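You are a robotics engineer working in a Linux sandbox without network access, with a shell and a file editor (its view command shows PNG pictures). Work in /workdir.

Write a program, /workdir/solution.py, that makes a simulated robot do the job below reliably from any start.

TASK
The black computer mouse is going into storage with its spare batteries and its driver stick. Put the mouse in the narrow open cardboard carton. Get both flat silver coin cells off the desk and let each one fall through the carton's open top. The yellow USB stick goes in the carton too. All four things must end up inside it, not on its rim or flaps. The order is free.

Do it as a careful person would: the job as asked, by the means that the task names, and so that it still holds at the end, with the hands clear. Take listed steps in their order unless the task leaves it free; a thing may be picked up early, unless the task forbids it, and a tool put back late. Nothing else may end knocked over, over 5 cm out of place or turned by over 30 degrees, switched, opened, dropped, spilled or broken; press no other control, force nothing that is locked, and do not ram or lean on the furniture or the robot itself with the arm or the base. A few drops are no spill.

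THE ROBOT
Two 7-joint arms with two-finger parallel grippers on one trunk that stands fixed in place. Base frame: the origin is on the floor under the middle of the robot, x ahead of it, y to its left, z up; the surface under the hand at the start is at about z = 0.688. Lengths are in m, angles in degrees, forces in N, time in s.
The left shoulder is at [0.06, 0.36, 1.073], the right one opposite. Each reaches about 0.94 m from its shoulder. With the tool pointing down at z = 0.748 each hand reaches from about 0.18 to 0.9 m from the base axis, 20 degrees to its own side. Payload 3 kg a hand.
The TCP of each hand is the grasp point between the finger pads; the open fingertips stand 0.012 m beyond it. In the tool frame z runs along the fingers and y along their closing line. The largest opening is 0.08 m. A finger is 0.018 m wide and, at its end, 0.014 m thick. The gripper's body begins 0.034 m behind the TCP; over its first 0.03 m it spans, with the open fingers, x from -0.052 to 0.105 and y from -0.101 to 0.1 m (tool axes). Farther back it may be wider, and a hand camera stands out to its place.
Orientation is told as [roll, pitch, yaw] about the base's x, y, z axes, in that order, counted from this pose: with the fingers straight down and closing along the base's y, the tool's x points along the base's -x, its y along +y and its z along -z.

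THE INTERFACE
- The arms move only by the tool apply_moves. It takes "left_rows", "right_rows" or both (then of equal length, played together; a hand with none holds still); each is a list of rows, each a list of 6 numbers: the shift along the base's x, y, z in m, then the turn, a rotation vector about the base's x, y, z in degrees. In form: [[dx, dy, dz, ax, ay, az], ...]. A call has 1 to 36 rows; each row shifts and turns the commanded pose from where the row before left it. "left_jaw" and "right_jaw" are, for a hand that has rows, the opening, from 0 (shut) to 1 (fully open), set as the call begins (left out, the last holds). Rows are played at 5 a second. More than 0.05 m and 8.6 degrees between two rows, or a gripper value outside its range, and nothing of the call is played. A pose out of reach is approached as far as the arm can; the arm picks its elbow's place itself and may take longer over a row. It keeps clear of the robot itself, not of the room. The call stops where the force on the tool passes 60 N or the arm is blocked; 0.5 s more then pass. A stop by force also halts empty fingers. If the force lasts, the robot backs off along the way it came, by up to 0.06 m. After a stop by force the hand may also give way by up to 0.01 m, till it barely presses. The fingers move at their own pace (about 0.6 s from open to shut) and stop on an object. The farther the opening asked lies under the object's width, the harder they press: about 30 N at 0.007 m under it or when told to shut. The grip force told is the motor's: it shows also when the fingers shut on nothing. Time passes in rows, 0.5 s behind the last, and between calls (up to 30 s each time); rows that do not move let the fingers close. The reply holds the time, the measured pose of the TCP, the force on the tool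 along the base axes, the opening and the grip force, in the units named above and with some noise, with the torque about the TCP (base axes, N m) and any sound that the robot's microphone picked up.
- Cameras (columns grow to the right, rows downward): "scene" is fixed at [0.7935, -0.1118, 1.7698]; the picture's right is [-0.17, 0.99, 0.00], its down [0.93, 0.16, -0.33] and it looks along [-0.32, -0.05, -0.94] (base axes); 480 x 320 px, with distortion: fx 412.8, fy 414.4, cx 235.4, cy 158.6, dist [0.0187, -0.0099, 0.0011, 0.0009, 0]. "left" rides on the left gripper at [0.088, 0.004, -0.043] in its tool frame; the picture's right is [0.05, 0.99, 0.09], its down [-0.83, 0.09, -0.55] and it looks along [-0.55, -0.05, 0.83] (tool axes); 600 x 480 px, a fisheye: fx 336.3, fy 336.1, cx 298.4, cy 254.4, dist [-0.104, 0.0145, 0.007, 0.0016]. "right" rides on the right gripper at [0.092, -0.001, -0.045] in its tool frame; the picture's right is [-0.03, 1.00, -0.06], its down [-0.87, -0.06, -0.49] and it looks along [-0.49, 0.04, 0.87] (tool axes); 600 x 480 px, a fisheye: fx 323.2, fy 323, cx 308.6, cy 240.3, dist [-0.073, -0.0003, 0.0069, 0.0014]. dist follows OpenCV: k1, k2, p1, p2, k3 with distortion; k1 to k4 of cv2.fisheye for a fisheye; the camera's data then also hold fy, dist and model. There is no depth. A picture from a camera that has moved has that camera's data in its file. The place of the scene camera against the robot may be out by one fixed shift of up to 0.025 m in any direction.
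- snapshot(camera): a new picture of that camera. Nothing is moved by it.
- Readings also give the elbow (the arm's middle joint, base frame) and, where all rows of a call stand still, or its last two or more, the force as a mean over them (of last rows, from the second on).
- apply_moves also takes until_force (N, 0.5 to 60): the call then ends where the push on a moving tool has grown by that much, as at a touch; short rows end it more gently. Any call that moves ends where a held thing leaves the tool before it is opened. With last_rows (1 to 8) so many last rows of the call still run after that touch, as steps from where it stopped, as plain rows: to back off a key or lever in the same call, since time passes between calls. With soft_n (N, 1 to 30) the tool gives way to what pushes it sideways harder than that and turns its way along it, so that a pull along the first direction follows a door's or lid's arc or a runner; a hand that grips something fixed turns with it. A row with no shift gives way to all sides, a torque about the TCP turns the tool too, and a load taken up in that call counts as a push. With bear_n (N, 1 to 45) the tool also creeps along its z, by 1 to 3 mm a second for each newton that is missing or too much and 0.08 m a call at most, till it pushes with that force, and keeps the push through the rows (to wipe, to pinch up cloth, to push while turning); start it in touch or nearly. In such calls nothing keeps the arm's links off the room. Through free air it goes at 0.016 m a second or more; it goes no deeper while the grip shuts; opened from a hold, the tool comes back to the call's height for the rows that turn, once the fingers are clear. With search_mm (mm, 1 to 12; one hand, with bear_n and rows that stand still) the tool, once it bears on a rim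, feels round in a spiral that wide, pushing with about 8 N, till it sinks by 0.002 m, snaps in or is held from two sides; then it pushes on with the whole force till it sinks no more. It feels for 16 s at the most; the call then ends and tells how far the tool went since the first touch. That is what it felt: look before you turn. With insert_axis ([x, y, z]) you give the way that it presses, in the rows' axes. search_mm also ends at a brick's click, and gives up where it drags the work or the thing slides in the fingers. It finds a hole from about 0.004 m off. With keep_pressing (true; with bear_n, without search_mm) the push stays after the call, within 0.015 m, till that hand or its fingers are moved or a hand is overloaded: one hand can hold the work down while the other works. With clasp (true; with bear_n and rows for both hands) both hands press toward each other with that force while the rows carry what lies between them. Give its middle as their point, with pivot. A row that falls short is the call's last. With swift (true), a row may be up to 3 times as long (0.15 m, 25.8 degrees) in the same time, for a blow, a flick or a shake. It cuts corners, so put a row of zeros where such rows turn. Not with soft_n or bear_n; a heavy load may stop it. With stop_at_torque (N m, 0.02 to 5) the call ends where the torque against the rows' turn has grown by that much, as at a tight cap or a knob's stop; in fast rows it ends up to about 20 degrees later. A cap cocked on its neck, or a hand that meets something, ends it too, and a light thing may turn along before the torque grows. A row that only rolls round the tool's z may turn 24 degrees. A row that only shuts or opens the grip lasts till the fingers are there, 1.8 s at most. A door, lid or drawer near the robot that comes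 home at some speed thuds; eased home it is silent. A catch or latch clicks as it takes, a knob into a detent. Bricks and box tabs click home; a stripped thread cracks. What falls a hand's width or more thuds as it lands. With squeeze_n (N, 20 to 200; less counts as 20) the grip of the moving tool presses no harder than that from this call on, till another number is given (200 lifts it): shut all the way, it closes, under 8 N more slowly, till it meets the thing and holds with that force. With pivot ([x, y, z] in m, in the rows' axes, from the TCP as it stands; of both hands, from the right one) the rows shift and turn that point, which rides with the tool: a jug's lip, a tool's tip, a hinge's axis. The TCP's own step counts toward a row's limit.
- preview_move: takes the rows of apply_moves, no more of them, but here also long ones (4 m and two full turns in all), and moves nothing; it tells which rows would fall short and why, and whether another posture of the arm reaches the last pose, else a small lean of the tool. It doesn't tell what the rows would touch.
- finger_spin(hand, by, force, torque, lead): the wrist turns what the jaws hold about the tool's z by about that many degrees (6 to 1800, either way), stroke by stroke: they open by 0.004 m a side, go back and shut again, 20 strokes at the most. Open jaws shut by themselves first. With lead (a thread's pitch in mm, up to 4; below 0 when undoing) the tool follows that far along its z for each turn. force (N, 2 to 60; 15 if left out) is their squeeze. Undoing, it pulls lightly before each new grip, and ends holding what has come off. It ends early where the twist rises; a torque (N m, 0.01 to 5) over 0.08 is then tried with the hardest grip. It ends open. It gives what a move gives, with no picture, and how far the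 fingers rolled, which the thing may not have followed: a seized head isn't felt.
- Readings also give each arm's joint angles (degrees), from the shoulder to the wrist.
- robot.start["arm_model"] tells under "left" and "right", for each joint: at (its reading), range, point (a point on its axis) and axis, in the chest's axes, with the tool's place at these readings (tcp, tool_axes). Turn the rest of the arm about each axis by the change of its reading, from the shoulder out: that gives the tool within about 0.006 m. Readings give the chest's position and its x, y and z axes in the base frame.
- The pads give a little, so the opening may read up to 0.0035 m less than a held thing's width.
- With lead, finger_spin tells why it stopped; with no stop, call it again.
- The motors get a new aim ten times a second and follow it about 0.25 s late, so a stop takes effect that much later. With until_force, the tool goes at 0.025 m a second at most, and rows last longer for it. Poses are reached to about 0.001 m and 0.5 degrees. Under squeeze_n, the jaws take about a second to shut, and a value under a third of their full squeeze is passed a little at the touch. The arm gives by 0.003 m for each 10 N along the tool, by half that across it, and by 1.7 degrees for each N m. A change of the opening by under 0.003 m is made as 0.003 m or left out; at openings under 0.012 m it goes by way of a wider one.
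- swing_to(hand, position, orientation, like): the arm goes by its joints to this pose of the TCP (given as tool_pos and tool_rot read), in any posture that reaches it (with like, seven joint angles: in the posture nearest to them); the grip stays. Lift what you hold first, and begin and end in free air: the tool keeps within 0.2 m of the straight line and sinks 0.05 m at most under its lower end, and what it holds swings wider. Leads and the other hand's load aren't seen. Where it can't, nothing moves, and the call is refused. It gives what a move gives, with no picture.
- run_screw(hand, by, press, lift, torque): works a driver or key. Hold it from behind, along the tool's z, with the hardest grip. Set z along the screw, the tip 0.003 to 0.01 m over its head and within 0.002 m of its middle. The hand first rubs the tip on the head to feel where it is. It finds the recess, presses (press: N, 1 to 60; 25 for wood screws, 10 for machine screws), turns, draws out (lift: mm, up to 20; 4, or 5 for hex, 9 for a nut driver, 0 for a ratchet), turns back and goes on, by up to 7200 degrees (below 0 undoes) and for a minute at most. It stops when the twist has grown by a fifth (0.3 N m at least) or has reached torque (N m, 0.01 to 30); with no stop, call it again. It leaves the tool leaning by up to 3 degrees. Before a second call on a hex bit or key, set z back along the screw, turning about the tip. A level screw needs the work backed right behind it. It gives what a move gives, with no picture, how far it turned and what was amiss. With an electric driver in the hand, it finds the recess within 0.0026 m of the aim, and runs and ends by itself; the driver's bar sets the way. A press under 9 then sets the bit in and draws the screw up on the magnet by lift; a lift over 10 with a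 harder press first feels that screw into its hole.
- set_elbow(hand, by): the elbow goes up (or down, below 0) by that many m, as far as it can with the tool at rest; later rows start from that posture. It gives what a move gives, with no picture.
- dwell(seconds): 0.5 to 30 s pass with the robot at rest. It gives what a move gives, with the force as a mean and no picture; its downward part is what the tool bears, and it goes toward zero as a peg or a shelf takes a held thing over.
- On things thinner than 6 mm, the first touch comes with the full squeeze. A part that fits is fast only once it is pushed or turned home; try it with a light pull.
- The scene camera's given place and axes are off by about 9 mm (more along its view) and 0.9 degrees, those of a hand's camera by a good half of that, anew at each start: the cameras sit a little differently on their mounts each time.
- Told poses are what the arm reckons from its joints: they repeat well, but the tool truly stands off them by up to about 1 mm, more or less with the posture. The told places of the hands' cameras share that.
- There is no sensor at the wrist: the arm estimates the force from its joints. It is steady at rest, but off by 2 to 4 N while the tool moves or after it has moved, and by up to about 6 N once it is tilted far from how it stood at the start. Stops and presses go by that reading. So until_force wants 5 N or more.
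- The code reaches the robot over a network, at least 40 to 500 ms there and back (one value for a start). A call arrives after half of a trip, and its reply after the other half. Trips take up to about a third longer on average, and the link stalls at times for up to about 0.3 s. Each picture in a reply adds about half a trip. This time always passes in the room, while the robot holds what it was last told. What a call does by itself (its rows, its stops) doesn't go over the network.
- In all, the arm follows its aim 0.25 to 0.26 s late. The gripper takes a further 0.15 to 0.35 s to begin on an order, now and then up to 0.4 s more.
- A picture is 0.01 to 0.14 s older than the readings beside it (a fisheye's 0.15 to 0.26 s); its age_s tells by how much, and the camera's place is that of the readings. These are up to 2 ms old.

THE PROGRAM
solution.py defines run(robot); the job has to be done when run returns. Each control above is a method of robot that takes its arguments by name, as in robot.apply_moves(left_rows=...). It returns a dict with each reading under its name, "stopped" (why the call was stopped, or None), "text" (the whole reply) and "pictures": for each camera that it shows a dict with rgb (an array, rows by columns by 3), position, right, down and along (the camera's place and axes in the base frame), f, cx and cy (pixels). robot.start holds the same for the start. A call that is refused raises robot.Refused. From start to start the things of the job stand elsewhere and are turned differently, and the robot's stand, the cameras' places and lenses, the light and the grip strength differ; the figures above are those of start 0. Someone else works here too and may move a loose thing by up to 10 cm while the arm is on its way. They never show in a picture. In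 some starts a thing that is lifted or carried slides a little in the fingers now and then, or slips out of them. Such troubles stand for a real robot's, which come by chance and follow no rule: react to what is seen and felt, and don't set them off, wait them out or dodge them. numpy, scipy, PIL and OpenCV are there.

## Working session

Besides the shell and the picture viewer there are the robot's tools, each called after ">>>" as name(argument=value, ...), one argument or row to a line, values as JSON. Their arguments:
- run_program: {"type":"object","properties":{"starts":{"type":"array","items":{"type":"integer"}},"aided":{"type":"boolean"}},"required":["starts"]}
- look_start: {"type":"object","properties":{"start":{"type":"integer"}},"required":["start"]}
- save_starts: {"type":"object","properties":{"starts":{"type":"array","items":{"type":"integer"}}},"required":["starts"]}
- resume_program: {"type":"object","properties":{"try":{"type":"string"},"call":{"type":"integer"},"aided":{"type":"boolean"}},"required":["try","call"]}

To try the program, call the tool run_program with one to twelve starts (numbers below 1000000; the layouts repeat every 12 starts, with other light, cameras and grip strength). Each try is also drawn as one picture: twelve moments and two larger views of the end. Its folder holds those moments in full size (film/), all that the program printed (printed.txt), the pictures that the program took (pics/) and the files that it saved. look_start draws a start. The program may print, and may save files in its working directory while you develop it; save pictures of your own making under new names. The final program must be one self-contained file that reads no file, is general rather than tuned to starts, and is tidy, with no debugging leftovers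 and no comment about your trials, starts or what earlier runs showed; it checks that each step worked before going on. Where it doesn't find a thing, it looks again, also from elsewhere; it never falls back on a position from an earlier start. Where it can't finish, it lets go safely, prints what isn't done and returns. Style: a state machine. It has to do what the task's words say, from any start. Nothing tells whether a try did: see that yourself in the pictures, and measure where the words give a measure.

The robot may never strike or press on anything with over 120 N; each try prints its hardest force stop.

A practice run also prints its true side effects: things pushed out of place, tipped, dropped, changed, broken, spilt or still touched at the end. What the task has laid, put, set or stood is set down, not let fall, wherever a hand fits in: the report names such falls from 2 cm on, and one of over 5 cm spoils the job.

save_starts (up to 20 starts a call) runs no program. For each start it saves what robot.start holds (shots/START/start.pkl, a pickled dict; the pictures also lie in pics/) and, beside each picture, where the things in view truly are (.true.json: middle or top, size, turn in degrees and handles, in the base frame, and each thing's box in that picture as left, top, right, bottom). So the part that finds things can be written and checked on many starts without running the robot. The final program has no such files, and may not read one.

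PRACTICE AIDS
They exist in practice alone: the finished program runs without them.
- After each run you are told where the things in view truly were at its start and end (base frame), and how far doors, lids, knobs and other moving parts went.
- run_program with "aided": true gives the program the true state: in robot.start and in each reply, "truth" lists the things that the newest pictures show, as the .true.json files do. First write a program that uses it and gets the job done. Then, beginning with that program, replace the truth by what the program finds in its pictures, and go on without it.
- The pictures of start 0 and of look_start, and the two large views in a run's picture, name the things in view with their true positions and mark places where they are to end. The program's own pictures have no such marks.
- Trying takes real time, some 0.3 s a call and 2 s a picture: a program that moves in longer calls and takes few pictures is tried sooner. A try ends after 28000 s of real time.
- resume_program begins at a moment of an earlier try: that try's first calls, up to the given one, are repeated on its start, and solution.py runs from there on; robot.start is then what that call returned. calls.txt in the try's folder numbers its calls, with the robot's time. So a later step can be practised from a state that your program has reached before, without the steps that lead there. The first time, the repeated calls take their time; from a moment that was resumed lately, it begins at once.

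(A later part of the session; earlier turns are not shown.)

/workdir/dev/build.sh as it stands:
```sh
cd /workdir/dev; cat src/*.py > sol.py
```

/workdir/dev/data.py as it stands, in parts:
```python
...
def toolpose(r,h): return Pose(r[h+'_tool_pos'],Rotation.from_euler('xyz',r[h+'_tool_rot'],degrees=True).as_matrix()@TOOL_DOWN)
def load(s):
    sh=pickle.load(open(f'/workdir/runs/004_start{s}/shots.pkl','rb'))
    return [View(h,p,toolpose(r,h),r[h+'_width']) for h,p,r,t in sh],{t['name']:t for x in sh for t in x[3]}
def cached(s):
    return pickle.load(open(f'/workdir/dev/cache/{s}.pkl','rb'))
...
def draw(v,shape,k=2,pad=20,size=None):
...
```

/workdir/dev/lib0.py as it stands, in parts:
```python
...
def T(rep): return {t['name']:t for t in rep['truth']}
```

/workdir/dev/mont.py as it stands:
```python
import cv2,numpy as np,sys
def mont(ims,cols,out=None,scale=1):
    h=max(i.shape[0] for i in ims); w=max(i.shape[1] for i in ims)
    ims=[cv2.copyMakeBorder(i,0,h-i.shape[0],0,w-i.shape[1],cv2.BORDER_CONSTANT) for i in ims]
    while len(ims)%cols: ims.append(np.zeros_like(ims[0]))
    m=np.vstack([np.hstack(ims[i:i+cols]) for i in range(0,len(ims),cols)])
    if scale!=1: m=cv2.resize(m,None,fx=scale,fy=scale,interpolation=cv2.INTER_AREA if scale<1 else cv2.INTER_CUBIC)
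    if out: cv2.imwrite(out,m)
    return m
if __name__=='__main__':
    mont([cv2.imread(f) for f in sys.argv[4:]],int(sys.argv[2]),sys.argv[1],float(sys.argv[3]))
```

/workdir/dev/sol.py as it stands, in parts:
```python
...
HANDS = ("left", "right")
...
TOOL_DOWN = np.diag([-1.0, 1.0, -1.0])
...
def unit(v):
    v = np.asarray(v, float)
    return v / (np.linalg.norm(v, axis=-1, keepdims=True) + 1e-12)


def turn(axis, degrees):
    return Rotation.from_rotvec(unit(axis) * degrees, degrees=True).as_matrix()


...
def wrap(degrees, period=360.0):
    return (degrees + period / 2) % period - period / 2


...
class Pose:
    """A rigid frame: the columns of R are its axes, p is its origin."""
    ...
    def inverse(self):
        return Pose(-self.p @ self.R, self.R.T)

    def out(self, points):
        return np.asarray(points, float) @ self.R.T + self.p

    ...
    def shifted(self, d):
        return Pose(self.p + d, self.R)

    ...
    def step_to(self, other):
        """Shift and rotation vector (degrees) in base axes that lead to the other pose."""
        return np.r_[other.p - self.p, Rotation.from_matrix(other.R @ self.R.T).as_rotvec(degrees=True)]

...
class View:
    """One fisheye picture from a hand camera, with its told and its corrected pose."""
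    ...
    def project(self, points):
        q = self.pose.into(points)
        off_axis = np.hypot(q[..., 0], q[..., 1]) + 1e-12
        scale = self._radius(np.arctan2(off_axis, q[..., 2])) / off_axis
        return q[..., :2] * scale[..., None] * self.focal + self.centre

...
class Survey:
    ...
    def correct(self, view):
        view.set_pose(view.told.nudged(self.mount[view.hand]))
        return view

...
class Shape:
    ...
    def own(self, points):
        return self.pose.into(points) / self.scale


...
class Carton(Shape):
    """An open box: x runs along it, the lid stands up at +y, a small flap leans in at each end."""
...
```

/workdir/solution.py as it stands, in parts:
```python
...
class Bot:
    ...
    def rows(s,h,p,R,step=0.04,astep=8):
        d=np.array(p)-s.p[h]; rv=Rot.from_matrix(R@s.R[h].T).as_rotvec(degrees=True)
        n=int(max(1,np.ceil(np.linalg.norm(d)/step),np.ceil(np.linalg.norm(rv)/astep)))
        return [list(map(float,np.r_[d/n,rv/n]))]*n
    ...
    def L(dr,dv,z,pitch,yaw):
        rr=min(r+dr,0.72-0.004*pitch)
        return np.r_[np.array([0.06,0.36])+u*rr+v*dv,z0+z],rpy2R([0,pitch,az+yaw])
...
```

View /workdir/dev/a.png

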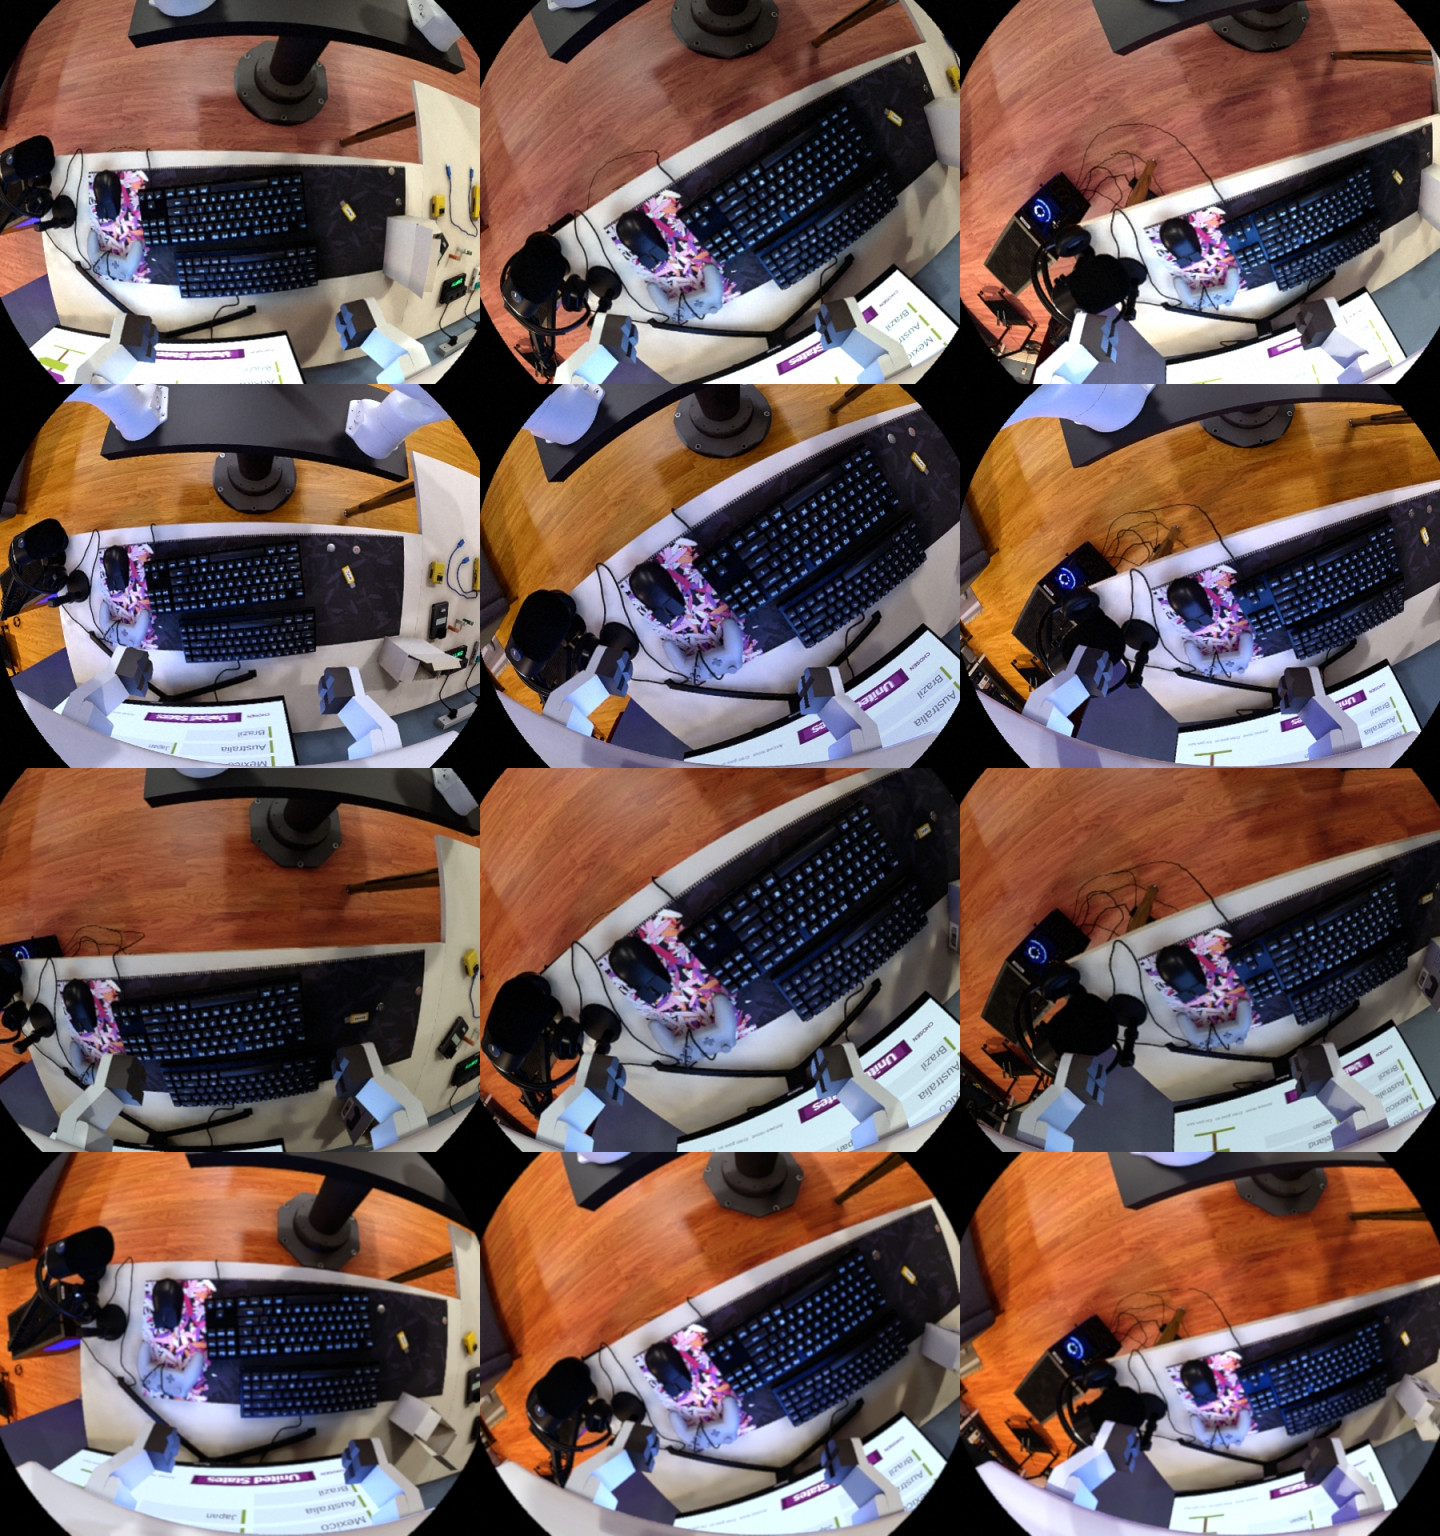

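```bash
cd /workdir/dev && python3 - <<'E'
import pickle
sh=pickle.load(open('/workdir/runs/004_start7/shots.pkl','rb'))
h,p,r,t=sh[4]
print({k:v for k,v in r.items() if k not in('truth','pictures')})
print({k:v for k,v in p.items() if k!='rgb'})
print([x for x in sh[-1][3] if x['name'] in('mouse','microphone')])
E
cat > src/05_body.py <<'E'
# ---------------------------------------------------------------- the robot's shape

MAX_OPENING = 0.08
TIP = 0.0124            # fingertips beyond the TCP
PAD_HALF = 0.009        # half the width of a finger
FINGER_BOXES = 6
VISIBLE_BOXES = 7       # fingers and palm: the boxes that the hand's own camera can see


def hand_boxes(opening):
    """The hand as boxes (low corner, high corner) in the tool frame."""
    inner = opening / 2
    boxes = []
    for half_x, y0, y1, z0, z1 in ((PAD_HALF, 0.0, 0.015, -0.007, TIP), (0.0105, 0.002, 0.021, -0.016, -0.007),
                                   (0.0105, 0.006, 0.0265, -0.036, -0.016)):
        boxes.append(([-half_x, inner + y0, z0], [half_x, inner + y1, z1]))
        boxes.append(([-half_x, -inner - y1, z0], [half_x, -inner - y0, z1]))
    boxes += [([-0.022, -0.102, -0.09], [0.022, 0.102, -0.034]),       # palm
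              ([-0.032, -0.104, -0.126], [0.032, 0.104, -0.09]),       # back of the hand
              ([0.074, -0.022, -0.08], [0.12, 0.022, -0.036]),         # camera
              ([0.022, -0.014, -0.1], [0.1, 0.014, -0.06]),            # its bracket
              ([-0.03, -0.08, -0.145], [0.07, 0.03, -0.115])]          # grip on the flange
    return np.array(boxes)


def box_corners(low, high):
    return np.array(list(itertools.product(*zip(low, high))))


def box_faces(low, high):
    """The outlines of a box's six faces, finely enough divided for a fisheye."""
    corners = box_corners(low, high)
    t = np.linspace(0, 1, 12, endpoint=False)[None, :, None]
    for face in ((0, 1, 3, 2), (4, 5, 7, 6), (0, 1, 5, 4), (2, 3, 7, 6), (0, 2, 6, 4), (1, 3, 7, 5)):
        a = corners[list(face)]
        yield (a[:, None] * (1 - t) + np.roll(a, -1, 0)[:, None] * t).reshape(-1, 3)


class Kinematics:
    """The model of one arm. Postures are rows of seven joint angles in degrees."""

    SEED = np.array([0.0, 25.0, 0.0, 100.0, 0.0, 60.0, 0.0])

    def __init__(self, model, chest):
        self.at, self.range = np.array(model["at"], float), np.array(model["range"], float)
        self.points, self.axes = chest.out(model["point"]), unit(model["axis"]) @ chest.R.T
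        self.tool = chest @ Pose(model["tcp"], Rotation.from_matrix(np.transpose(model["tool_axes"])).as_matrix())
        self.shoulder = self.points[0]

    def chain(self, postures):
        """For each posture: the joints' places and axes, and the tool's place and axes."""
        R, shift = np.tile(np.eye(3), (len(postures), 1, 1)), np.zeros((len(postures), 3))
        points, axes = [], []
        for point, axis, change in zip(self.points, self.axes, (postures - self.at).T):
            points.append(R @ point + shift)
            axes.append(R @ axis)
            R = R @ Rotation.from_rotvec(np.outer(change, axis), degrees=True).as_matrix()
            shift = points[-1] - R @ point
        return np.stack(points, 1), np.stack(axes, 1), R @ self.tool.p + shift, R @ self.tool.R

    def solve(self, poses, swivels):
        """Postures that reach the poses with the elbow's axis tilted by the swivels (degrees).

        Also gives by how many degrees each keeps off the joint limits; below zero it fails."""
        p, R = np.array([pose.p for pose in poses]), np.array([pose.R for pose in poses])
        q = np.tile(self.SEED, (len(p), 1))
        q[:, 0] = np.degrees(np.arctan2(*(p - self.shoulder).T[1::-1])) * np.sign(self.axes[0, 2])
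        _, axes, _, now = self.chain(q)
        q[:, 6] = (Rotation.from_matrix(R @ now.transpose(0, 2, 1)).as_rotvec(degrees=True) * axes[:, 6]).sum(1)
        for _ in range(22):
            points, axes, tcp, now = self.chain(q)
            error = np.c_[3 * (p - tcp), Rotation.from_matrix(R @ now.transpose(0, 2, 1)).as_rotvec(),
                          np.sin(np.radians(swivels)) - axes[:, 3, 2]]
            tilt = np.cross(axes, axes[:, 3:4])[..., 2:] * (np.arange(7) < 3)[:, None]
            J = np.concatenate([3 * np.cross(axes, tcp[:, None] - points), axes, tilt], 2)
            step = np.linalg.solve(J @ J.transpose(0, 2, 1) + 1e-3 * np.eye(7), J @ error[..., None])[..., 0]
            q += np.degrees(step) / np.maximum(1, np.abs(step).max(1, keepdims=True) / 0.4)
            q[:, :6] = np.clip(q[:, :6], *self.range[:6].T)
        middle = self.range[6].mean()
        q[:, 6] = middle + wrap(q[:, 6] - middle)
        room = np.minimum(q - self.range[:, 0], self.range[:, 1] - q).min(1)
        return q, np.where(np.abs(error[:, :6]).max(1) < 0.002, room, -1.0)

    def links(self, postures):
        """The arm from the elbow to the flange as balls: their centres for each posture, and their radii."""
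        points, axes, tcp, R = self.chain(postures)
        elbow, wrist, back = points[:, 3], points[:, 4], -R[:, :, 2]
        forearm = axes[:, 4] * np.sign(self.axes[4] @ (self.points[4] - self.points[3]))
        side = -axes[:, 5]
        centres, radii = [], []
        for a, b, radius, count in ((tcp + 0.14 * back, tcp + 0.235 * back, 0.048, 4),
                                    (wrist, wrist + 0.085 * side, 0.052, 3),
                                    (wrist + 0.1 * side, wrist - 0.17 * forearm + 0.075 * side, 0.037, 6),
                                    (wrist - 0.2 * forearm, wrist - 0.33 * forearm, 0.066, 4),
                                    (elbow - 0.05 * axes[:, 3], elbow + 0.05 * axes[:, 3], 0.07, 2)):
            centres += list(np.linspace(a, b, count))
            radii += [radius] * count
        return np.stack(centres, 1), np.array(radii)


E
sh build.sh; cat > t.py <<'E'
from data import *
for s in (0,7,3):
    st=pickle.load(open(f'/workdir/shots/{s}/start.pkl','rb'))
    K={h:Kinematics(st['arm_model'][h],Pose(st['chest position'],np.transpose(st['chest axes']))) for h in HANDS}
    sh=pickle.load(open(f'/workdir/runs/004_start{s}/shots.pkl','rb'))
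    for h,p,r,t in sh[4:14:3]+sh[5:6]:
        q=np.array([r[h+'_joint angles']]); P,A,tcp,R=K[h].chain(q); tp=toolpose(r,h)
        sw=np.degrees(np.arcsin(A[:,3,2])); t0=time.time()
        q2,room=K[h].solve([tp],sw)
        print(h,np.round(Pose(tcp[0],R[0]).step_to(tp),4),sw,np.round(q2-q,1),room,round(time.time()-t0,3))
t0=time.time();K[h].solve([tp]*1000,np.zeros(1000));print(time.time()-t0)
E
python3 t.py
```

```text
{'stopped': None, 'text': "time: 4.5\nleft_tool_pos: [0.4606, -0.0023, 1.263]\nleft_tool_rot: [0.2, 18.2, 50.1]\nleft_wrist_force: [0.6, 1.1, 1.5]\nleft_mean force: [0.62, 0.96, 1.35]\nleft_moment: [-0.16, 0.04, 0.15]\nleft_width: 0.08\nleft_grasp_force: 0.0\nleft_joint angles: [29.9, -2.7, 5.2, 94.6, 18.4, 89.9, 84.9]\nleft_elbow: [0.114, 0.32, 1.3931]\nright_tool_pos: [0.4416, -0.3776, 1.1851]\nright_tool_rot: [-0.1, 17.8, 49.8]\nright_wrist_force: [0.9, 0.7, 0.5]\nright_mean force: [0.67, 0.81, 0.23]\nright_moment: [0.07, -0.12, -0.04]\nright_width: 0.08\nright_grasp_force: 0.0\nright_joint angles: [4.5, -24.4, -0.2, 125.5, -12.7, 91.5, -44.4]\nright_elbow: [0.0049, -0.3648, 1.3949]\nleft joints allow a turn about the tool's z of: [290.0, -30.0]\nright joints allow a turn about the tool's z of: [230.0, -230.0]\nchest position: [-0.0001, 0.0001, 1.073]\nchest axes: [[1.0, 0.0, 0.0], [0.0, 1.0, 0.0], [0.0, 0.0, 1.0]]", 'time': 4.5, 'left_tool_pos': [0.4606, -0.0023, 1.263], 'left_tool_rot': [0.2, 18.2, 50.1], 'left_wrist_force': [0.6, 1.1, 1.5], 'left_mean force': [0.62, 0.96, 1.35], 'left_moment': [-0.16, 0.04, 0.15], 'left_width': 0.08, 'left_grasp_force': 0.0, 'left_joint angles': [29.9, -2.7, 5.2, 94.6, 18.4, 89.9, 84.9], 'left_elbow': [0.114, 0.32, 1.3931], 'right_tool_pos': [0.4416, -0.3776, 1.1851], 'right_tool_rot': [-0.1, 17.8, 49.8], 'right_wrist_force':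 [0.9, 0.7, 0.5], 'right_mean force': [0.67, 0.81, 0.23], 'right_moment': [0.07, -0.12, -0.04], 'right_width': 0.08, 'right_grasp_force': 0.0, 'right_joint angles': [4.5, -24.4, -0.2, 125.5, -12.7, 91.5, -44.4], 'right_elbow': [0.0049, -0.3648, 1.3949], "left joints allow a turn about the tool's z of": [290.0, -30.0], "right joints allow a turn about the tool's z of": [230.0, -230.0], 'chest position': [-0.0001, 0.0001, 1.073], 'chest axes': [[1.0, 0.0, 0.0], [0.0, 1.0, 0.0], [0.0, 0.0, 1.0]]}
{'position': array([ 0.4198, -0.0578,  1.3357]), 'right': array([-0.7605,  0.6488,  0.0288]), 'down': array([0.6312, 0.728 , 0.2676]), 'along': array([ 0.1526,  0.2217, -0.9631]), 'f': 332.6, 'cx': 302.7, 'cy': 235.7, 'fy': 332.4, 'dist': array([-0.0856,  0.008 ,  0.0064,  0.0019]), 'model': 'fisheye', 'age_s': 0.227}
[{'name': 'mouse', 'centre': [0.599, -0.653, 0.797], 'size': [0.08, 0.123, 0.041], 'yaw': -82.0, 'tilt': 0, 'foot_top_z': [0.777, 0.818]}, {'name': 'microphone', 'centre': [0.523, -0.785, 0.965], 'moves': 'turns', 'axis': [1.0, -0.01, 0.0], 'pivot': [0.585, -0.869, 0.974], 'now': -0.1, 'shut_open': [-20.0, 30.0]}]
left [-0.0001 -0.0003 -0.0001  0.0582 -0.0151 -0.0061] [-0.2515] [[ 0.  -0.   0.   0.  -0.1 -0.   0.1]] [52.3477] 0.007
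right [-0.0001 -0.001   0.     -0.012   0.0446 -0.0532] [-1.1919] [[-0.1 -0.  -0.1  0.  -0.   0.1 -0. ]] [57.0618] 0.005
left [-0.0001 -0.0009 -0.0003  0.0041 -0.0576 -0.0655] [-4.5851] [[ 0.1  0.  -0.   0.  -0.  -0.1  0. ]] [71.583] 0.005
right [-0.0002 -0.0008  0.0006 -0.0001 -0.1625 -0.0531] [2.8254] [[-0.2 -0.2  0.   0.   0.  -0.  -0.1]] [13.5703] 0.005
right [-0.0003  0.0003 -0.0003 -0.0485  0.1067  0.0396] [-0.6418] [[ 0.   0.   0.  -0.  -0.   0.1  0. ]] [56.7014] 0.005
left [ 0.0002 -0.0002  0.0002  0.0076 -0.0495 -0.0614] [0.2428] [[-0.1  0.1  0.1 -0.1 -0.   0.  -0. ]] [34.1379] 0.005
right [ 0.0004  0.0002  0.0002  0.0764 -0.0769  0.0008] [-4.8483] [[-0.   0.   0.  -0.   0.1 -0.1 -0. ]] [48.9309] 0.004
left [-0.0002 -0.0001  0.0001  0.0079  0.0454 -0.0137] [-1.1972] [[ 0.   0.  -0.  -0.   0.   0.1 -0. ]] [67.4903] 0.004
right [-0.     -0.0005  0.0003 -0.0443  0.0031  0.0327] [2.2283] [[-0.   0.  -0.  -0.1 -0.   0.  -0.1]] [41.5575] 0.004
right [ 0.0002 -0.0002 -0.0005 -0.0431 -0.0206  0.0243] [0.0855] [[-0.   0.  -0.   0.1 -0.1 -0.1 -0. ]] [48.4393] 0.004
left [-0.0002  0.0002  0.0001  0.0337  0.0128  0.0602] [1.5996] [[-0. -0. -0.  0. -0.  0.  0.]] [50.3963] 0.005
right [-0.0004  0.0006 -0.0006 -0.0177  0.0294  0.0823] [1.1166] [[ 0.1  0.  -0.   0.   0.  -0.  -0. ]] [25.5259] 0.005
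left [-0.0001 -0.0001 -0.0009 -0.0012  0.062   0.0567] [3.3542] [[-0.   0.   0.   0.  -0.  -0.   0.1]] [79.2512] 0.005
right [-0.     -0.0005 -0.0001 -0.0091  0.0189 -0.0807] [-0.9634] [[-0.1 -0.  -0.   0.  -0.   0.  -0. ]] [27.8602] 0.005
right [ 0.0003 -0.0005  0.     -0.042  -0.0116 -0.0884] [1.168] [[-0.1 -0.   0.   0.  -0.   0.   0. ]] [63.9808] 0.005
0.09042763710021973
```

```bash
cd /workdir/dev && cat > src/40_hand.py <<'E'
# ---------------------------------------------------------------- moving the hands

class Setback(Exception):
    """A step did not work out as planned."""


class Hand:
    """One arm with its gripper. Both hands share the dict of latest readings."""

    def __init__(self, name, robot, readings):
        self.name, self.robot, self.readings = name, robot, readings
        chest = Pose(readings["chest position"], np.transpose(readings["chest axes"]))
        self.arm = Kinematics(readings["arm_model"][name], chest)

    def reading(self, key):
        return np.array(self.readings[f"{self.name}_{key}"], float)

    @property
    def pose(self):
        lean = Rotation.from_euler("xyz", self.reading("tool_rot"), degrees=True)
        return Pose(self.reading("tool_pos"), lean.as_matrix() @ TOOL_DOWN)

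    @property
    def width(self):
        return float(self.reading("width"))

    @property
    def posture(self):
        return self.reading("joint angles")

    def call(self, control, **arguments):
        """Runs one of the robot's controls and gives the reason why it stopped, if it did."""
        try:
            self.readings.update(getattr(self.robot, control)(**arguments))
        except self.robot.Refused as refusal:
            raise Setback(f"{control} was refused: {refusal}") from None
        return self.readings["stopped"]

    def play(self, rows, opening=None, **options):
        if opening is not None:
            options[f"{self.name}_jaw"] = float(np.clip(opening / MAX_OPENING, 0, 1))
        for first in range(0, len(rows), 36):
            options[f"{self.name}_rows"] = np.asarray(rows[first:first + 36]).tolist()
            stopped = self.call("apply_moves", **options)
            if stopped:
                return stopped
        return None

    def move(self, target, speed=0.2, opening=None, **options):
        """Goes straight to the target, starting and ending softly."""
        step = self.pose.step_to(target)
        size = max(np.linalg.norm(step[:3]) / (speed / 5), np.linalg.norm(step[3:]) / min(8, 3 + 30 * speed))
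        count = int(np.ceil(size + 2 * min(1, size)))
        pace = np.minimum(np.minimum(np.arange(count) + 1, count - np.arange(count)), 3)
        return self.play(np.outer(np.r_[pace / pace.sum(), 0], step), opening, **options)

    def swing(self, target, posture):
        lean = Rotation.from_matrix(target.R @ TOOL_DOWN).as_euler("xyz", degrees=True)
        return self.call("swing_to", hand=self.name, position=target.p.tolist(), orientation=lean.tolist(),
                         like=posture.tolist())

    def set_opening(self, opening, **options):
        self.play(np.zeros((6, 6)), opening, **options)
        return self.width


E
sh build.sh
cat > aid.py <<'E'
import pickle
np.set_printoptions(precision=4,suppress=True,linewidth=200)
def tool_axes(along, closing):
    z=unit(along); y=unit(closing-z*(z@closing)); return np.c_[np.cross(y,z),y,z]
class Aid:
    def __init__(s,robot):
        s.r=robot; s.rd=dict(robot.start); s.T={}; s.shots=[]
        s.L,s.R=(Hand(h,robot,s.rd) for h in HANDS); s.upd(robot.start)
    def upd(s,r):
        for t in r.get('truth',[]): s.T[t['name']]=t
    def snap(s,h):
        n=h if isinstance(h,str) else h.name
        r=s.r.snapshot(camera=n); s.upd(r)
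        s.shots.append((n,r['pictures'][n],{k:v for k,v in s.rd.items() if k not in('pictures','truth')},r.get('truth')))
        return {t['name']:t for t in r.get('truth',[])}
    def save(s): pickle.dump(s.shots,open('shots.pkl','wb'))
    def say(s,h,what,target=None):
        print(what,'t',s.rd['time'],'' if target is None else np.round(h.pose.step_to(target)*[1e3,1e3,1e3,1,1,1],1),'w',h.width,'F',h.reading('wrist_force'),s.rd['stopped'] or '',[l for l in s.rd['text'].split('\n') if 'heard' in l] or '')
    def swing(s,h,pose,sw=0):
        q,room=h.arm.solve([pose],[sw]); h.swing(pose,q[0]); s.say(h,'swing room %.0f dq %s'%(room[0],np.round(h.posture-q[0])),pose)
    def move(s,h,pose,what='move',**k):
        r=h.move(pose,**k); s.say(h,what,pose); return r
    def carton(s):
        t=s.T['open game pad carton']; sc=t['size'][0]/.139; R=turn(Z,t['yaw'])
        return Carton(Pose(np.r_[t['centre'][:2],t['foot_top_z'][0]]-R[:,1]*.0047*sc,R),sc)
    def mouse(s):
        t=s.T['mouse']; return Pose(np.r_[t['centre'][:2],t['foot_top_z'][0]],turn(Z,t['yaw']+90)),t['size'][1]/.11
E
cat > e1.py <<'E'
def run(robot):
    A=Aid(robot); L,R=A.L,A.R
    try:
        M,s=A.mouse(); z0=M.p[2]
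        def grasp():
            M,s=A.mouse(); return M@Pose([.010*s,0,.015],TOOL_DOWN)
        G=grasp()
        A.swing(R,G.shifted(.3*Z),-25)
        print(R.reading('elbow'))
        A.snap(R); G=grasp(); A.move(R,G.shifted(.08*Z)); A.snap(R); G=grasp()
        A.move(R,G.shifted(.04*Z)); A.move(R,G,speed=.05); A.snap(R)
        R.set_opening(0,squeeze_n=30); A.say(R,'grip'); A.snap(R)
        A.move(R,G.shifted(.03*Z),speed=.05); print(A.snap(R).get('mouse'))
        A.move(R,G.shifted(.25*Z),speed=.1)
        hold=Pose([.010*s,0,.015],TOOL_DOWN)
        H=Pose([.5,-.06,z0+.25],turn(Z,90)@turn(Y,-45))
        take=Pose([.024*s+TIP,0,.009*s],tool_axes(-X,Y))
        print('cam side',take.R[:,0])
        if take.R[2,0]>0: take=Pose(take.p,tool_axes(-X,-Y))
        TL=H@take
        A.swing(L,TL@Pose([0,0,-.12]))
        A.move(R,(H@hold),speed=.1); print(A.snap(R).get('mouse')); A.snap(L); A.snap('scene')
        A.move(L,TL@Pose([0,0,-.05])); A.snap(L)
        A.move(L,TL,speed=.04); A.snap(L); A.snap(R); A.snap('scene')
        L.set_opening(0,squeeze_n=30); A.say(L,'grip'); 
        R.set_opening(.08); A.say(R,'open'); print(A.snap(L).get('mouse'))
        A.move(R,R.pose@Pose([0,0,-.06]),speed=.05); print(A.snap(R).get('mouse')); A.say(L,'L')
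        A.move(R,R.pose.shifted([0,-.15,.1])); A.snap(R)
        C=A.carton()
        D=C.pose@Pose([0,-.003,(.1385*s-.034)+.006],tool_axes(-Z,X))
        if (D.R[:,0]@C.pose.R[:,1])>0: D=Pose(D.p,D.R@turn(Z,180))
        A.move(L,L.pose.shifted(.1*Z))
        A.swing(L,D.shifted(.2*Z)); print(A.snap(L).get('mouse'))
        C=A.carton(); D=Pose(C.pose.out([0,-.003,(.1385*s-.034)+.006]),D.R)
        A.move(L,D.shifted(.13*Z)); A.snap(L); A.snap(R)
        A.move(L,D,speed=.04,until_force=6); print(A.snap(L).get('mouse')); A.snap(R)
        L.set_opening(L.width+.008); A.say(L,'release'); print(A.snap(L).get('mouse'))
        A.move(L,D.shifted(.15*Z),speed=.08); A.snap(L)
        A.move(L,D.shifted(.15*Z)@Pose([-.08,0,0]),speed=.08); print(A.snap(L).get('mouse'))
    finally: A.save()
E
cat sol.py aid.py e1.py > ../solution.py
```

```text
(no output)
```

>>> run_program(
  starts=[0],
  aided=true,
)

```text
start 0: the program ran to its end; ended at 72 s after 45 calls; force stops 0; side effects: none; picture: runs/005_start0/film.png
truly, at the start (base frame, m): mouse middle [0.517, -0.54, 0.709], turned -86.0 degrees; open game pad carton middle [0.673, 0.11, 0.787], turned 178.0 degrees; old coin cell middle [0.497, 0.098, 0.692], turned 3.0 degrees; coin cell middle [0.57, 0.117, 0.692], turned 112.0 degrees; usb stick middle [0.577, -0.029, 0.695], turned -53.0 degrees; monitor screen middle [0.824, -0.46, 0.923], turned to -0.0 degrees (shut -4.0, open 16.0); front keyboard h key middle [0.549, -0.26, 0.715], slid to -0.0 (shut 0.0, open 0.003); front keyboard n key middle [0.532, -0.27, 0.715], slid to -0.0 (shut 0.0, open 0.003); front keyboard b key middle [0.531, -0.252, 0.715], slid to -0.0 (shut 0.0, open 0.003); front keyboard j key middle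 [0.55, -0.278, 0.715], slid to -0.0 (shut 0.0, open 0.003); front keyboard space key middle [0.514, -0.256, 0.716], slid to -0.0 (shut 0.0, open 0.003); front keyboard y key middle [0.567, -0.255, 0.716], slid to -0.0 (shut 0.0, open 0.003); front keyboard g key middle [0.548, -0.243, 0.715], slid to -0.0 (shut 0.0, open 0.003); front keyboard u key middle [0.568, -0.272, 0.716], slid to -0.0 (shut 0.0, open 0.003); front keyboard m key middle [0.533, -0.288, 0.715], slid to -0.0 (shut 0.0, open 0.003); front keyboard v key middle [0.53, -0.235, 0.715], slid to -0.0 (shut 0.0, open 0.003)
truly, at the end (base frame, m): mouse middle [0.67, 0.106, 0.74], turned -2.0 degrees; open game pad carton middle [0.673, 0.11, 0.787], turned 178.0 degrees; old coin cell middle [0.497, 0.098, 0.692], turned 3.0 degrees; coin cell middle [0.57, 0.117, 0.692], turned 112.0 degrees; usb stick middle [0.577, -0.029, 0.695], turned -53.0 degrees; mouse left button middle [0.656, 0.087, 0.769], slid to -0.0 (shut 0.0, open 0.001); mouse right button middle [0.685, 0.086, 0.768], slid to -0.0 (shut 0.0, open 0.001); rear keyboard left control key middle [0.649, -0.118, 0.716], slid to -0.0 (shut 0.0, open 0.003); rear keyboard escape key middle [0.72, -0.114, 0.716], slid to -0.0 (shut 0.0, open 0.003); rear keyboard tab key middle [0.702, -0.119, 0.716], slid to -0.0 (shut 0.0, open 0.003); rear keyboard caps lock key middle [0.684, -0.121, 0.715], slid to -0.0 (shut 0.0, open 0.003); rear keyboard left shift key middle [0.667, -0.126, 0.716], slid to -0.0 (shut 0.0, open 0.003); rear keyboard one key middle [0.72, -0.131, 0.716], slid to -0.0 (shut 0.0, open 0.003); rear keyboard system key middle [0.65, -0.14, 0.716], slid to -0.0 (shut 0.0, open 0.003); rear keyboard q key middle [0.703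, -0.141, 0.716], slid to -0.0 (shut 0.0, open 0.003); rear keyboard a key middle [0.685, -0.146, 0.715], slid to -0.0 (shut 0.0, open 0.003)
truly, parts that move: monitor screen turns from -4 (shut) to 16 (open) degrees: -0 at the start, -0 to -0 on the way, -0 at the end; front keyboard h key slides from 0 (shut) to 3 (open) mm: -0 at the start, -0 to -0 on the way, -0 at the end; front keyboard n key slides from 0 (shut) to 3 (open) mm: -0 at the start, -0 to -0 on the way, -0 at the end; front keyboard b key slides from 0 (shut) to 3 (open) mm: -0 at the start, -0 to -0 on the way, -0 at the end; front keyboard j key slides from 0 (shut) to 3 (open) mm: -0 at the start, -0 to -0 on the way, -0 at the end; front keyboard space key slides from 0 (shut) to 3 (open) mm: -0 at the start, -0 to -0 on the way, -0 at the end; front keyboard y key slides from 0 (shut) to 3 (open) mm: -0 at the start, -0 to -0 on the way, -0 at the end; front keyboard g key slides from 0 (shut) to 3 (open) mm: -0 at the start, -0 to -0 on the way, -0 at the end
 w 0.064 F [ 0.8 -0.5 -2.1]  
{'name': 'mouse', 'centre': [0.517, -0.541, 0.739], 'size': [0.071, 0.11, 0.037], 'yaw': -86.0, 'tilt': 0, 'foot_top_z': [0.721, 0.758]}
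move t 20.4 [-0.5  0.6 -0.2 -0.1  0.1  0.2] w 0.064 F [ 0.9 -0.2 -3.2]  
cam side [0. 0. 1.]
swing room 39 dq [-7. -0.  7. -0.  0.  1.  0.] t 24.2 [ 0.   0.2 -0.4 -0.2 -0.1 -0. ] w 0.08 F [-0.4 -0.2 -2. ]  
move t 30.4 [-0.7  1.   0.8  0.3 -0.2  0.3] w 0.0639 F [-0.2  1.5  2. ]  
{'name': 'mouse', 'centre': [0.501, -0.074, 0.953], 'size': [0.071, 0.11, 0.037], 'yaw': 0.0, 'tilt': 45, 'foot_top_z': [0.901, 1.005]}
move t 33.4 [ 0.3 -0.2  0.7  0.2 -0.1 -0. ] w 0.08 F [-0.2 -0.6 -1.1]  
move t 36.6 [ 0.4 -0.1  0.2  0.1  0.4  0. ] w 0.08 F [-0.6 -0.4 -1.1]  
grip t 40.2  w 0.055 F [0.4 1.1 2.3]  
open t 42.6  w 0.08 F [-0.6  1.5  0.9]  
{'name': 'mouse', 'centre': [0.5, -0.075, 0.951], 'size': [0.071, 0.11, 0.037], 'yaw': -1.0, 'tilt': 43, 'foot_top_z': [0.899, 1.003]}
move t 45.8 [-0.4 -0.6 -0.1  0.   0.1  0.1] w 0.08 F [-0.7  1.9  0. ]  
{'name': 'mouse', 'centre': [0.5, -0.075, 0.951], 'size': [0.071, 0.11, 0.037], 'yaw': -1.0, 'tilt': 44, 'foot_top_z': [0.899, 1.003]}
L t 45.8  w 0.055 F [-0.1 -1.6 -1.8]  
move t 48.6 [-0.3  0.8  0.2 -0.4  0.1 -0.3] w 0.08 F [-0.7  2.5  0.4]  
move t 51.0 [ 0.2 -0.3 -0.2 -0.1 -0.1  0.4] w 0.055 F [-0.6 -0.8 -2.6]  
swing room 76 dq [-0. -0.  1.  0. -0. -0.  0.] t 53.4 [ 0.1 -0.   0.2  0.1  0.3 -0.1] w 0.055 F [-0.7 -1.  -0.6]  
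{'name': 'mouse', 'centre': [0.672, 0.109, 0.961], 'size': [0.071, 0.11, 0.037], 'yaw': -3.0, 'tilt': 89, 'foot_top_z': [0.906, 1.017]}
move t 55.5 [-0.   0.3  0.  -0.2 -0.3 -0.1] w 0.0549 F [-0.5 -1.  -0.9]  
move t 61.5 [ -0.7   0.6 -36.8  -0.   -0.1   0. ] w 0.0549 F [ 0.1  0.3 -1.3] stopped in row 15 (left hand): the force on the tool changed by as much as was asked; the commanded pose now lies on the row's line, as far along as the tool got 
{'name': 'mouse', 'centre': [0.673, 0.109, 0.798], 'size': [0.071, 0.11, 0.037], 'yaw': -3.0, 'tilt': 90, 'foot_top_z': [0.743, 0.853]}
release t 64.7  w 0.0629 F [-0.3  0.6  0.4]  
{'name': 'mouse', 'centre': [0.67, 0.106, 0.74], 'size': [0.071, 0.11, 0.037], 'yaw': -2.0, 'tilt': 116, 'foot_top_z': [0.681, 0.798]}
move t 68.1 [ 0.2 -0.2  0.2  0.   0.   0. ] w 0.0629 F [ 1.3 -0.4 -1. ]  
move t 71.1 [-0.2  0.   0.5 -0.  -0.1  0. ] w 0.0629 F [-0.3 -0.9 -0.2]  
{'name': 'mouse', 'centre': [0.67, 0.106, 0.74], 'size': [0.071, 0.11, 0.037], 'yaw': -2.0, 'tilt': 116, 'foot_top_z': [0.681, 0.798]}
```

```bash
cd /workdir && head -12 runs/005_start0/printed.txt | cut -c1-200; ls runs/005_start0/pics | grep png | tr '\n' ' '; ls runs/005_start0/film
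```

```text
swing room 43 dq [ 0. -1. -0.  0. -0. -0.  0.] t 3.8 [-0.  -0.2  0.2 -0.2  0.1  0.1] w 0.08 F [ 0.1 -0.5 -1.1]  
[ 0.1708 -0.2649  1.365 ]
move t 6.8 [ 0.7  0.1 -0.1  0.2  0.   0.2] w 0.08 F [ 0.9  0.9 -0.3]  
move t 9.0 [-0.3 -0.5  0.1  0.2  0.  -0.4] w 0.08 F [ 1.2 -1.5 -0.5]  
move t 11.2 [-0.1  0.1 -0.5 -0.2 -0.1  0.2] w 0.08 F [ 0.5 -0.8 -1.4]  
grip t 13.9  w 0.064 F [ 0.3 -0.5 -1.4]  
move t 16.3 [-0.   0.4 -0.3 -0.1 -0.  -0.3] w 0.064 F [ 0.8 -0.5 -2.1]  
{'name': 'mouse', 'centre': [0.517, -0.541, 0.739], 'size': [0.071, 0.11, 0.037], 'yaw': -86.0, 'tilt': 0, 'foot_top_z': [0.721, 0.758]}
move t 20.4 [-0.5  0.6 -0.2 -0.1  0.1  0.2] w 0.064 F [ 0.9 -0.2 -3.2]  
cam side [0. 0. 1.]
swing room 39 dq [-7. -0.  7. -0.  0.  1.  0.] t 24.2 [ 0.   0.2 -0.4 -0.2 -0.1 -0. ] w 0.08 F [-0.4 -0.2 -2. ]  
move t 30.4 [-0.7  1.   0.8  0.3 -0.2  0.3] w 0.0639 F [-0.2  1.5  2. ]  
000_left.png 000_right.png 000_scene.png 002_right.png 005_right.png 008_right.png 011_right.png 013_right.png 019_right.png 020_left.png 021_scene.png 023_left.png 026_left.png 027_right.png 028_scene.png 031_left.png 034_right.png 037_right.png 040_left.png 043_left.png 044_right.png 047_left.png 048_right.png 050_left.png 053_left.png 055_left.png 00_0s.png
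01_7s.png
02_14s.png
03_30s.png
04_32s.png
05_37s.png
06_38s.png
07_43s.png
08_49s.png
09_61s.png
10_68s.png
11_72s.png
```

View /workdir/runs/005_start0/film.png

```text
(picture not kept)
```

```bash
cd /workdir/dev && cat > t.py <<'E'
from data import *
S,V,T=cached(0)
sh=pickle.load(open('/workdir/runs/005_start0/shots.pkl','rb'))
print([(i,x[0]) for i,x in enumerate(sh)])
ims=[]
for i in (14,17,19,6):
    h,p,r,t=sh[i]; v=S.correct(View(h,p,toolpose(r,h),r[h+'_width'])); o='left' if h=='right' else 'right'
    tool=toolpose(r,o); k=4
    im=cv2.resize(((v.rgb[:,:,::-1]/255.)**.6*255).astype(np.uint8),None,fx=k,fy=k,interpolation=cv2.INTER_CUBIC); al=[]
    for lo,hi in hand_boxes(r[o+'_width'])[6:]:
        for fa in box_faces(lo,hi):
            uv=np.round((v.project(tool.out(fa))+.5)*k).astype(np.int32); al.append(uv); cv2.polylines(im,[uv],True,(0,255,0),1)
    al=np.vstack(al); lo=np.maximum(al.min(0)-120,0); hi=al.max(0)+120
    im=im[lo[1]:hi[1],lo[0]:hi[0]]; f=700/max(im.shape); ims.append(cv2.resize(im,None,fx=f,fy=f,interpolation=cv2.INTER_AREA))
mont(ims,2,'a.png')
E
python3 t.py
```

```text
[(0, 'right'), (1, 'right'), (2, 'right'), (3, 'right'), (4, 'right'), (5, 'right'), (6, 'left'), (7, 'scene'), (8, 'left'), (9, 'left'), (10, 'right'), (11, 'scene'), (12, 'left'), (13, 'right'), (14, 'right'), (15, 'left'), (16, 'left'), (17, 'right'), (18, 'left'), (19, 'right'), (20, 'left'), (21, 'left'), (22, 'left')]
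```

View /workdir/dev/a.png

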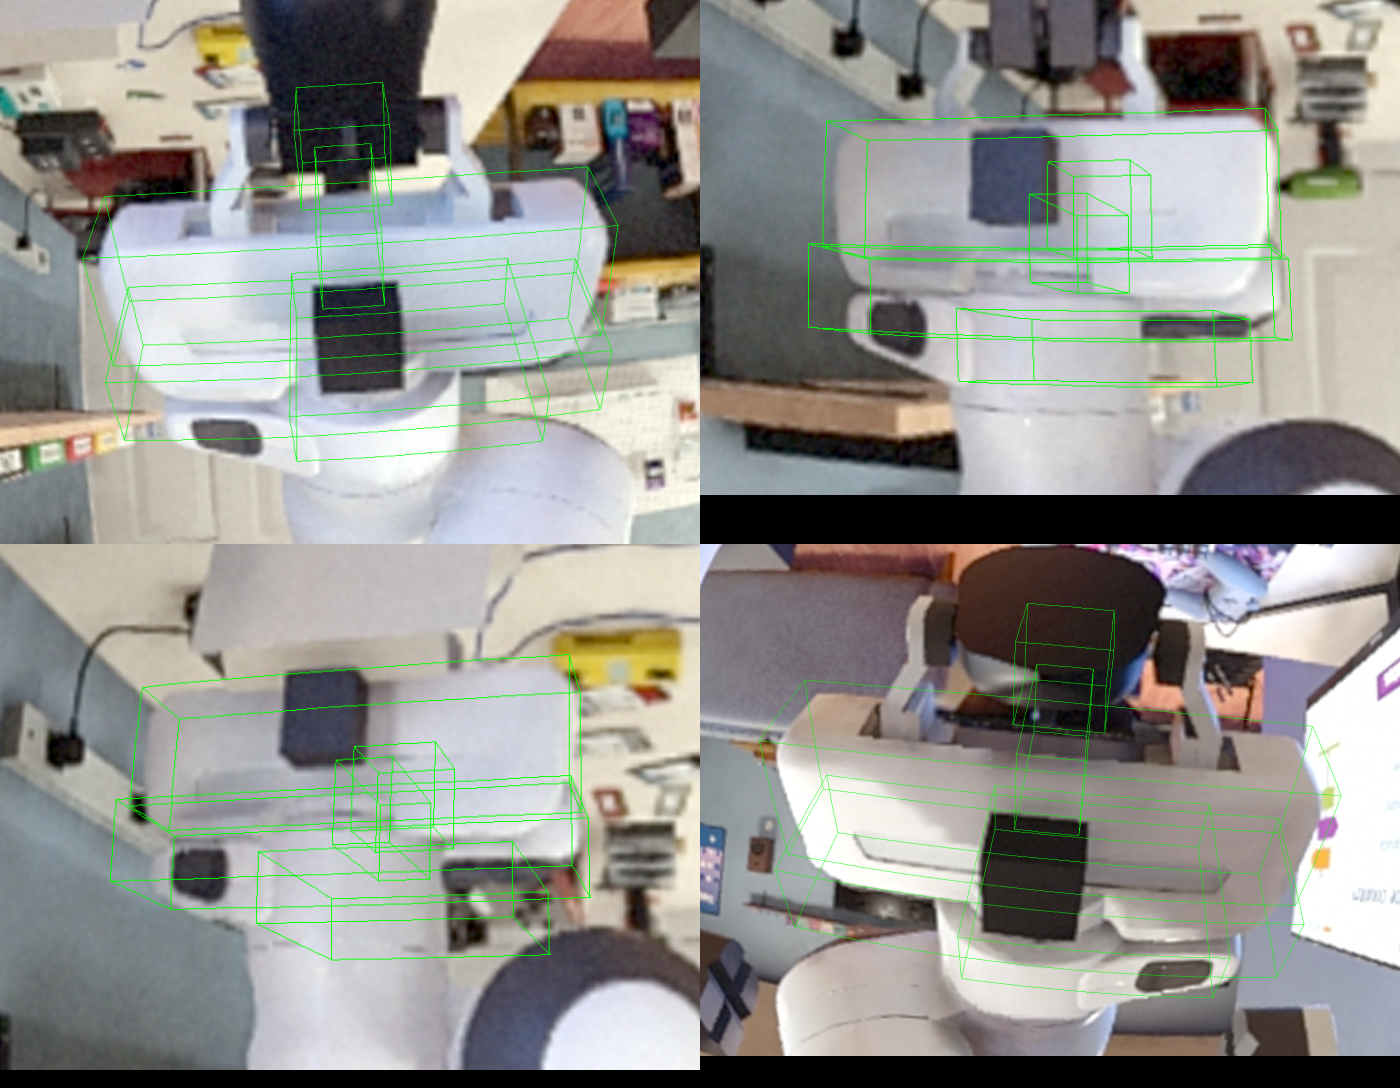

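```bash
cd /workdir/dev && python3 - <<'E'
import re
s=open('src/05_body.py').read()
a=s.index('    boxes += [([-0.022'); b=s.index('    return np.array(boxes)')
s=s[:a]+'''    boxes += [([-0.022, -0.102, -0.09], [0.022, 0.102, -0.034]),       # palm
              ([-0.034, -0.104, -0.145], [0.034, 0.104, -0.09]),       # back of the hand
              ([-0.053, -0.019, -0.087], [-0.022, 0.019, -0.043]),     # block opposite the camera
              ([0.074, -0.022, -0.08], [0.118, 0.022, -0.036]),        # camera
              ([0.022, -0.014, -0.1], [0.1, 0.014, -0.06])]            # its bracket
'''+s[b:]
open('src/05_body.py','w').write(s)
E
cat > src/25_mouse.py <<'E'
# ---------------------------------------------------------------- the mouse

class Mouse(Shape):
    """A dome on a flat sole: x runs to its nose, z up from the sole."""

    # x, half width, height
    SECTIONS = np.array([(-55, 3, 6), (-52, 13, 17), (-44, 23.5, 27.5), (-37, 30, 33), (-29, 33.7, 36),
                         (-20, 35, 37), (-8, 34.3, 36), (4, 32.3, 33.5), (22, 29, 28.5), (38, 25.6, 23),
                         (46, 21, 20), (52, 13, 14), (55, 4, 6)]) / 1000

    @classmethod
    def skin(cls):
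        arc = np.linspace(0, np.pi, 17)
        across, up = np.sign(np.cos(arc)) * np.abs(np.cos(arc)) ** 0.85, np.sin(arc) ** 0.85
        return np.vstack([np.c_[np.full(len(arc), x), w * across, h * up] for x, w, h in cls.SECTIONS])

    def outline(self, view):
        """The silhouette, cut into short pieces."""
        rays = MOUSE_SKIN - self.own(view.pose.p)
        ahead = unit(rays.mean(0))
        flat = rays @ np.linalg.svd(ahead[None])[2][1:].T / np.maximum(rays @ ahead, 0.005)[:, None]
        ring = MOUSE_SKIN[ConvexHull(flat).vertices]
        ring = np.vstack([ring, ring[:1]])
        length = np.r_[0, np.cumsum(np.linalg.norm(np.diff(ring, axis=0), axis=1))]
        middles = np.linspace(0, length[-1], 40, endpoint=False)
        before, here, after = (np.stack([np.interp((middles + d) % length[-1], length, c) for c in ring.T], 1)
                               for d in (-0.004, 0, 0.004))
        return np.stack([here - (after - before) / 2, here + (after - before) / 2], 1)


MOUSE_SKIN = Mouse.skin()


E
sh build.sh; cat >> data.py <<'E'
def runviews(run,S=None):
    sh=pickle.load(open(f'/workdir/runs/{run}/shots.pkl','rb')); out=[]
    for h,p,r,t in sh:
        if h=='scene': out.append(None); continue
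        v=View(h,p,toolpose(r,h),r[h+'_width']); v.r=r; v.T={x['name']:x for x in t or []}
        out.append(S.correct(v) if S else v)
    return out
def gam(im,g=.55): return ((im/255.)**g*255).astype(np.uint8)
def true_mouse(t): return Mouse(Pose(np.r_[t['centre'][:2],t['foot_top_z'][0]],turn(Z,t['yaw']+90)),t['size'][1]/.11)
E
cat > t.py <<'E'
from data import *
S,V,T=cached(0)
W=runviews('005_start0',S)
m=true_mouse(T['mouse']); hold=Pose([.010,0,.015],TOOL_DOWN)
ims=[gam(draw(W[i],m,3,40,460)) for i in (1,2)]
for i in (6,8,9):
    mh=Mouse(toolpose(W[i].r,'right')@hold.inverse(),1); ims.append(gam(draw(W[i],mh,3,40,460)))
inl=toolpose(W[9].r,'left').inverse()@mh.pose
for i in (13,14,15,16):
    ims.append(gam(draw(W[i],Mouse(toolpose(W[i].r,'left')@inl,1),3,40,460)))
mont(ims,3,'a.png')
E
python3 t.py
```

```text
(no output)
```

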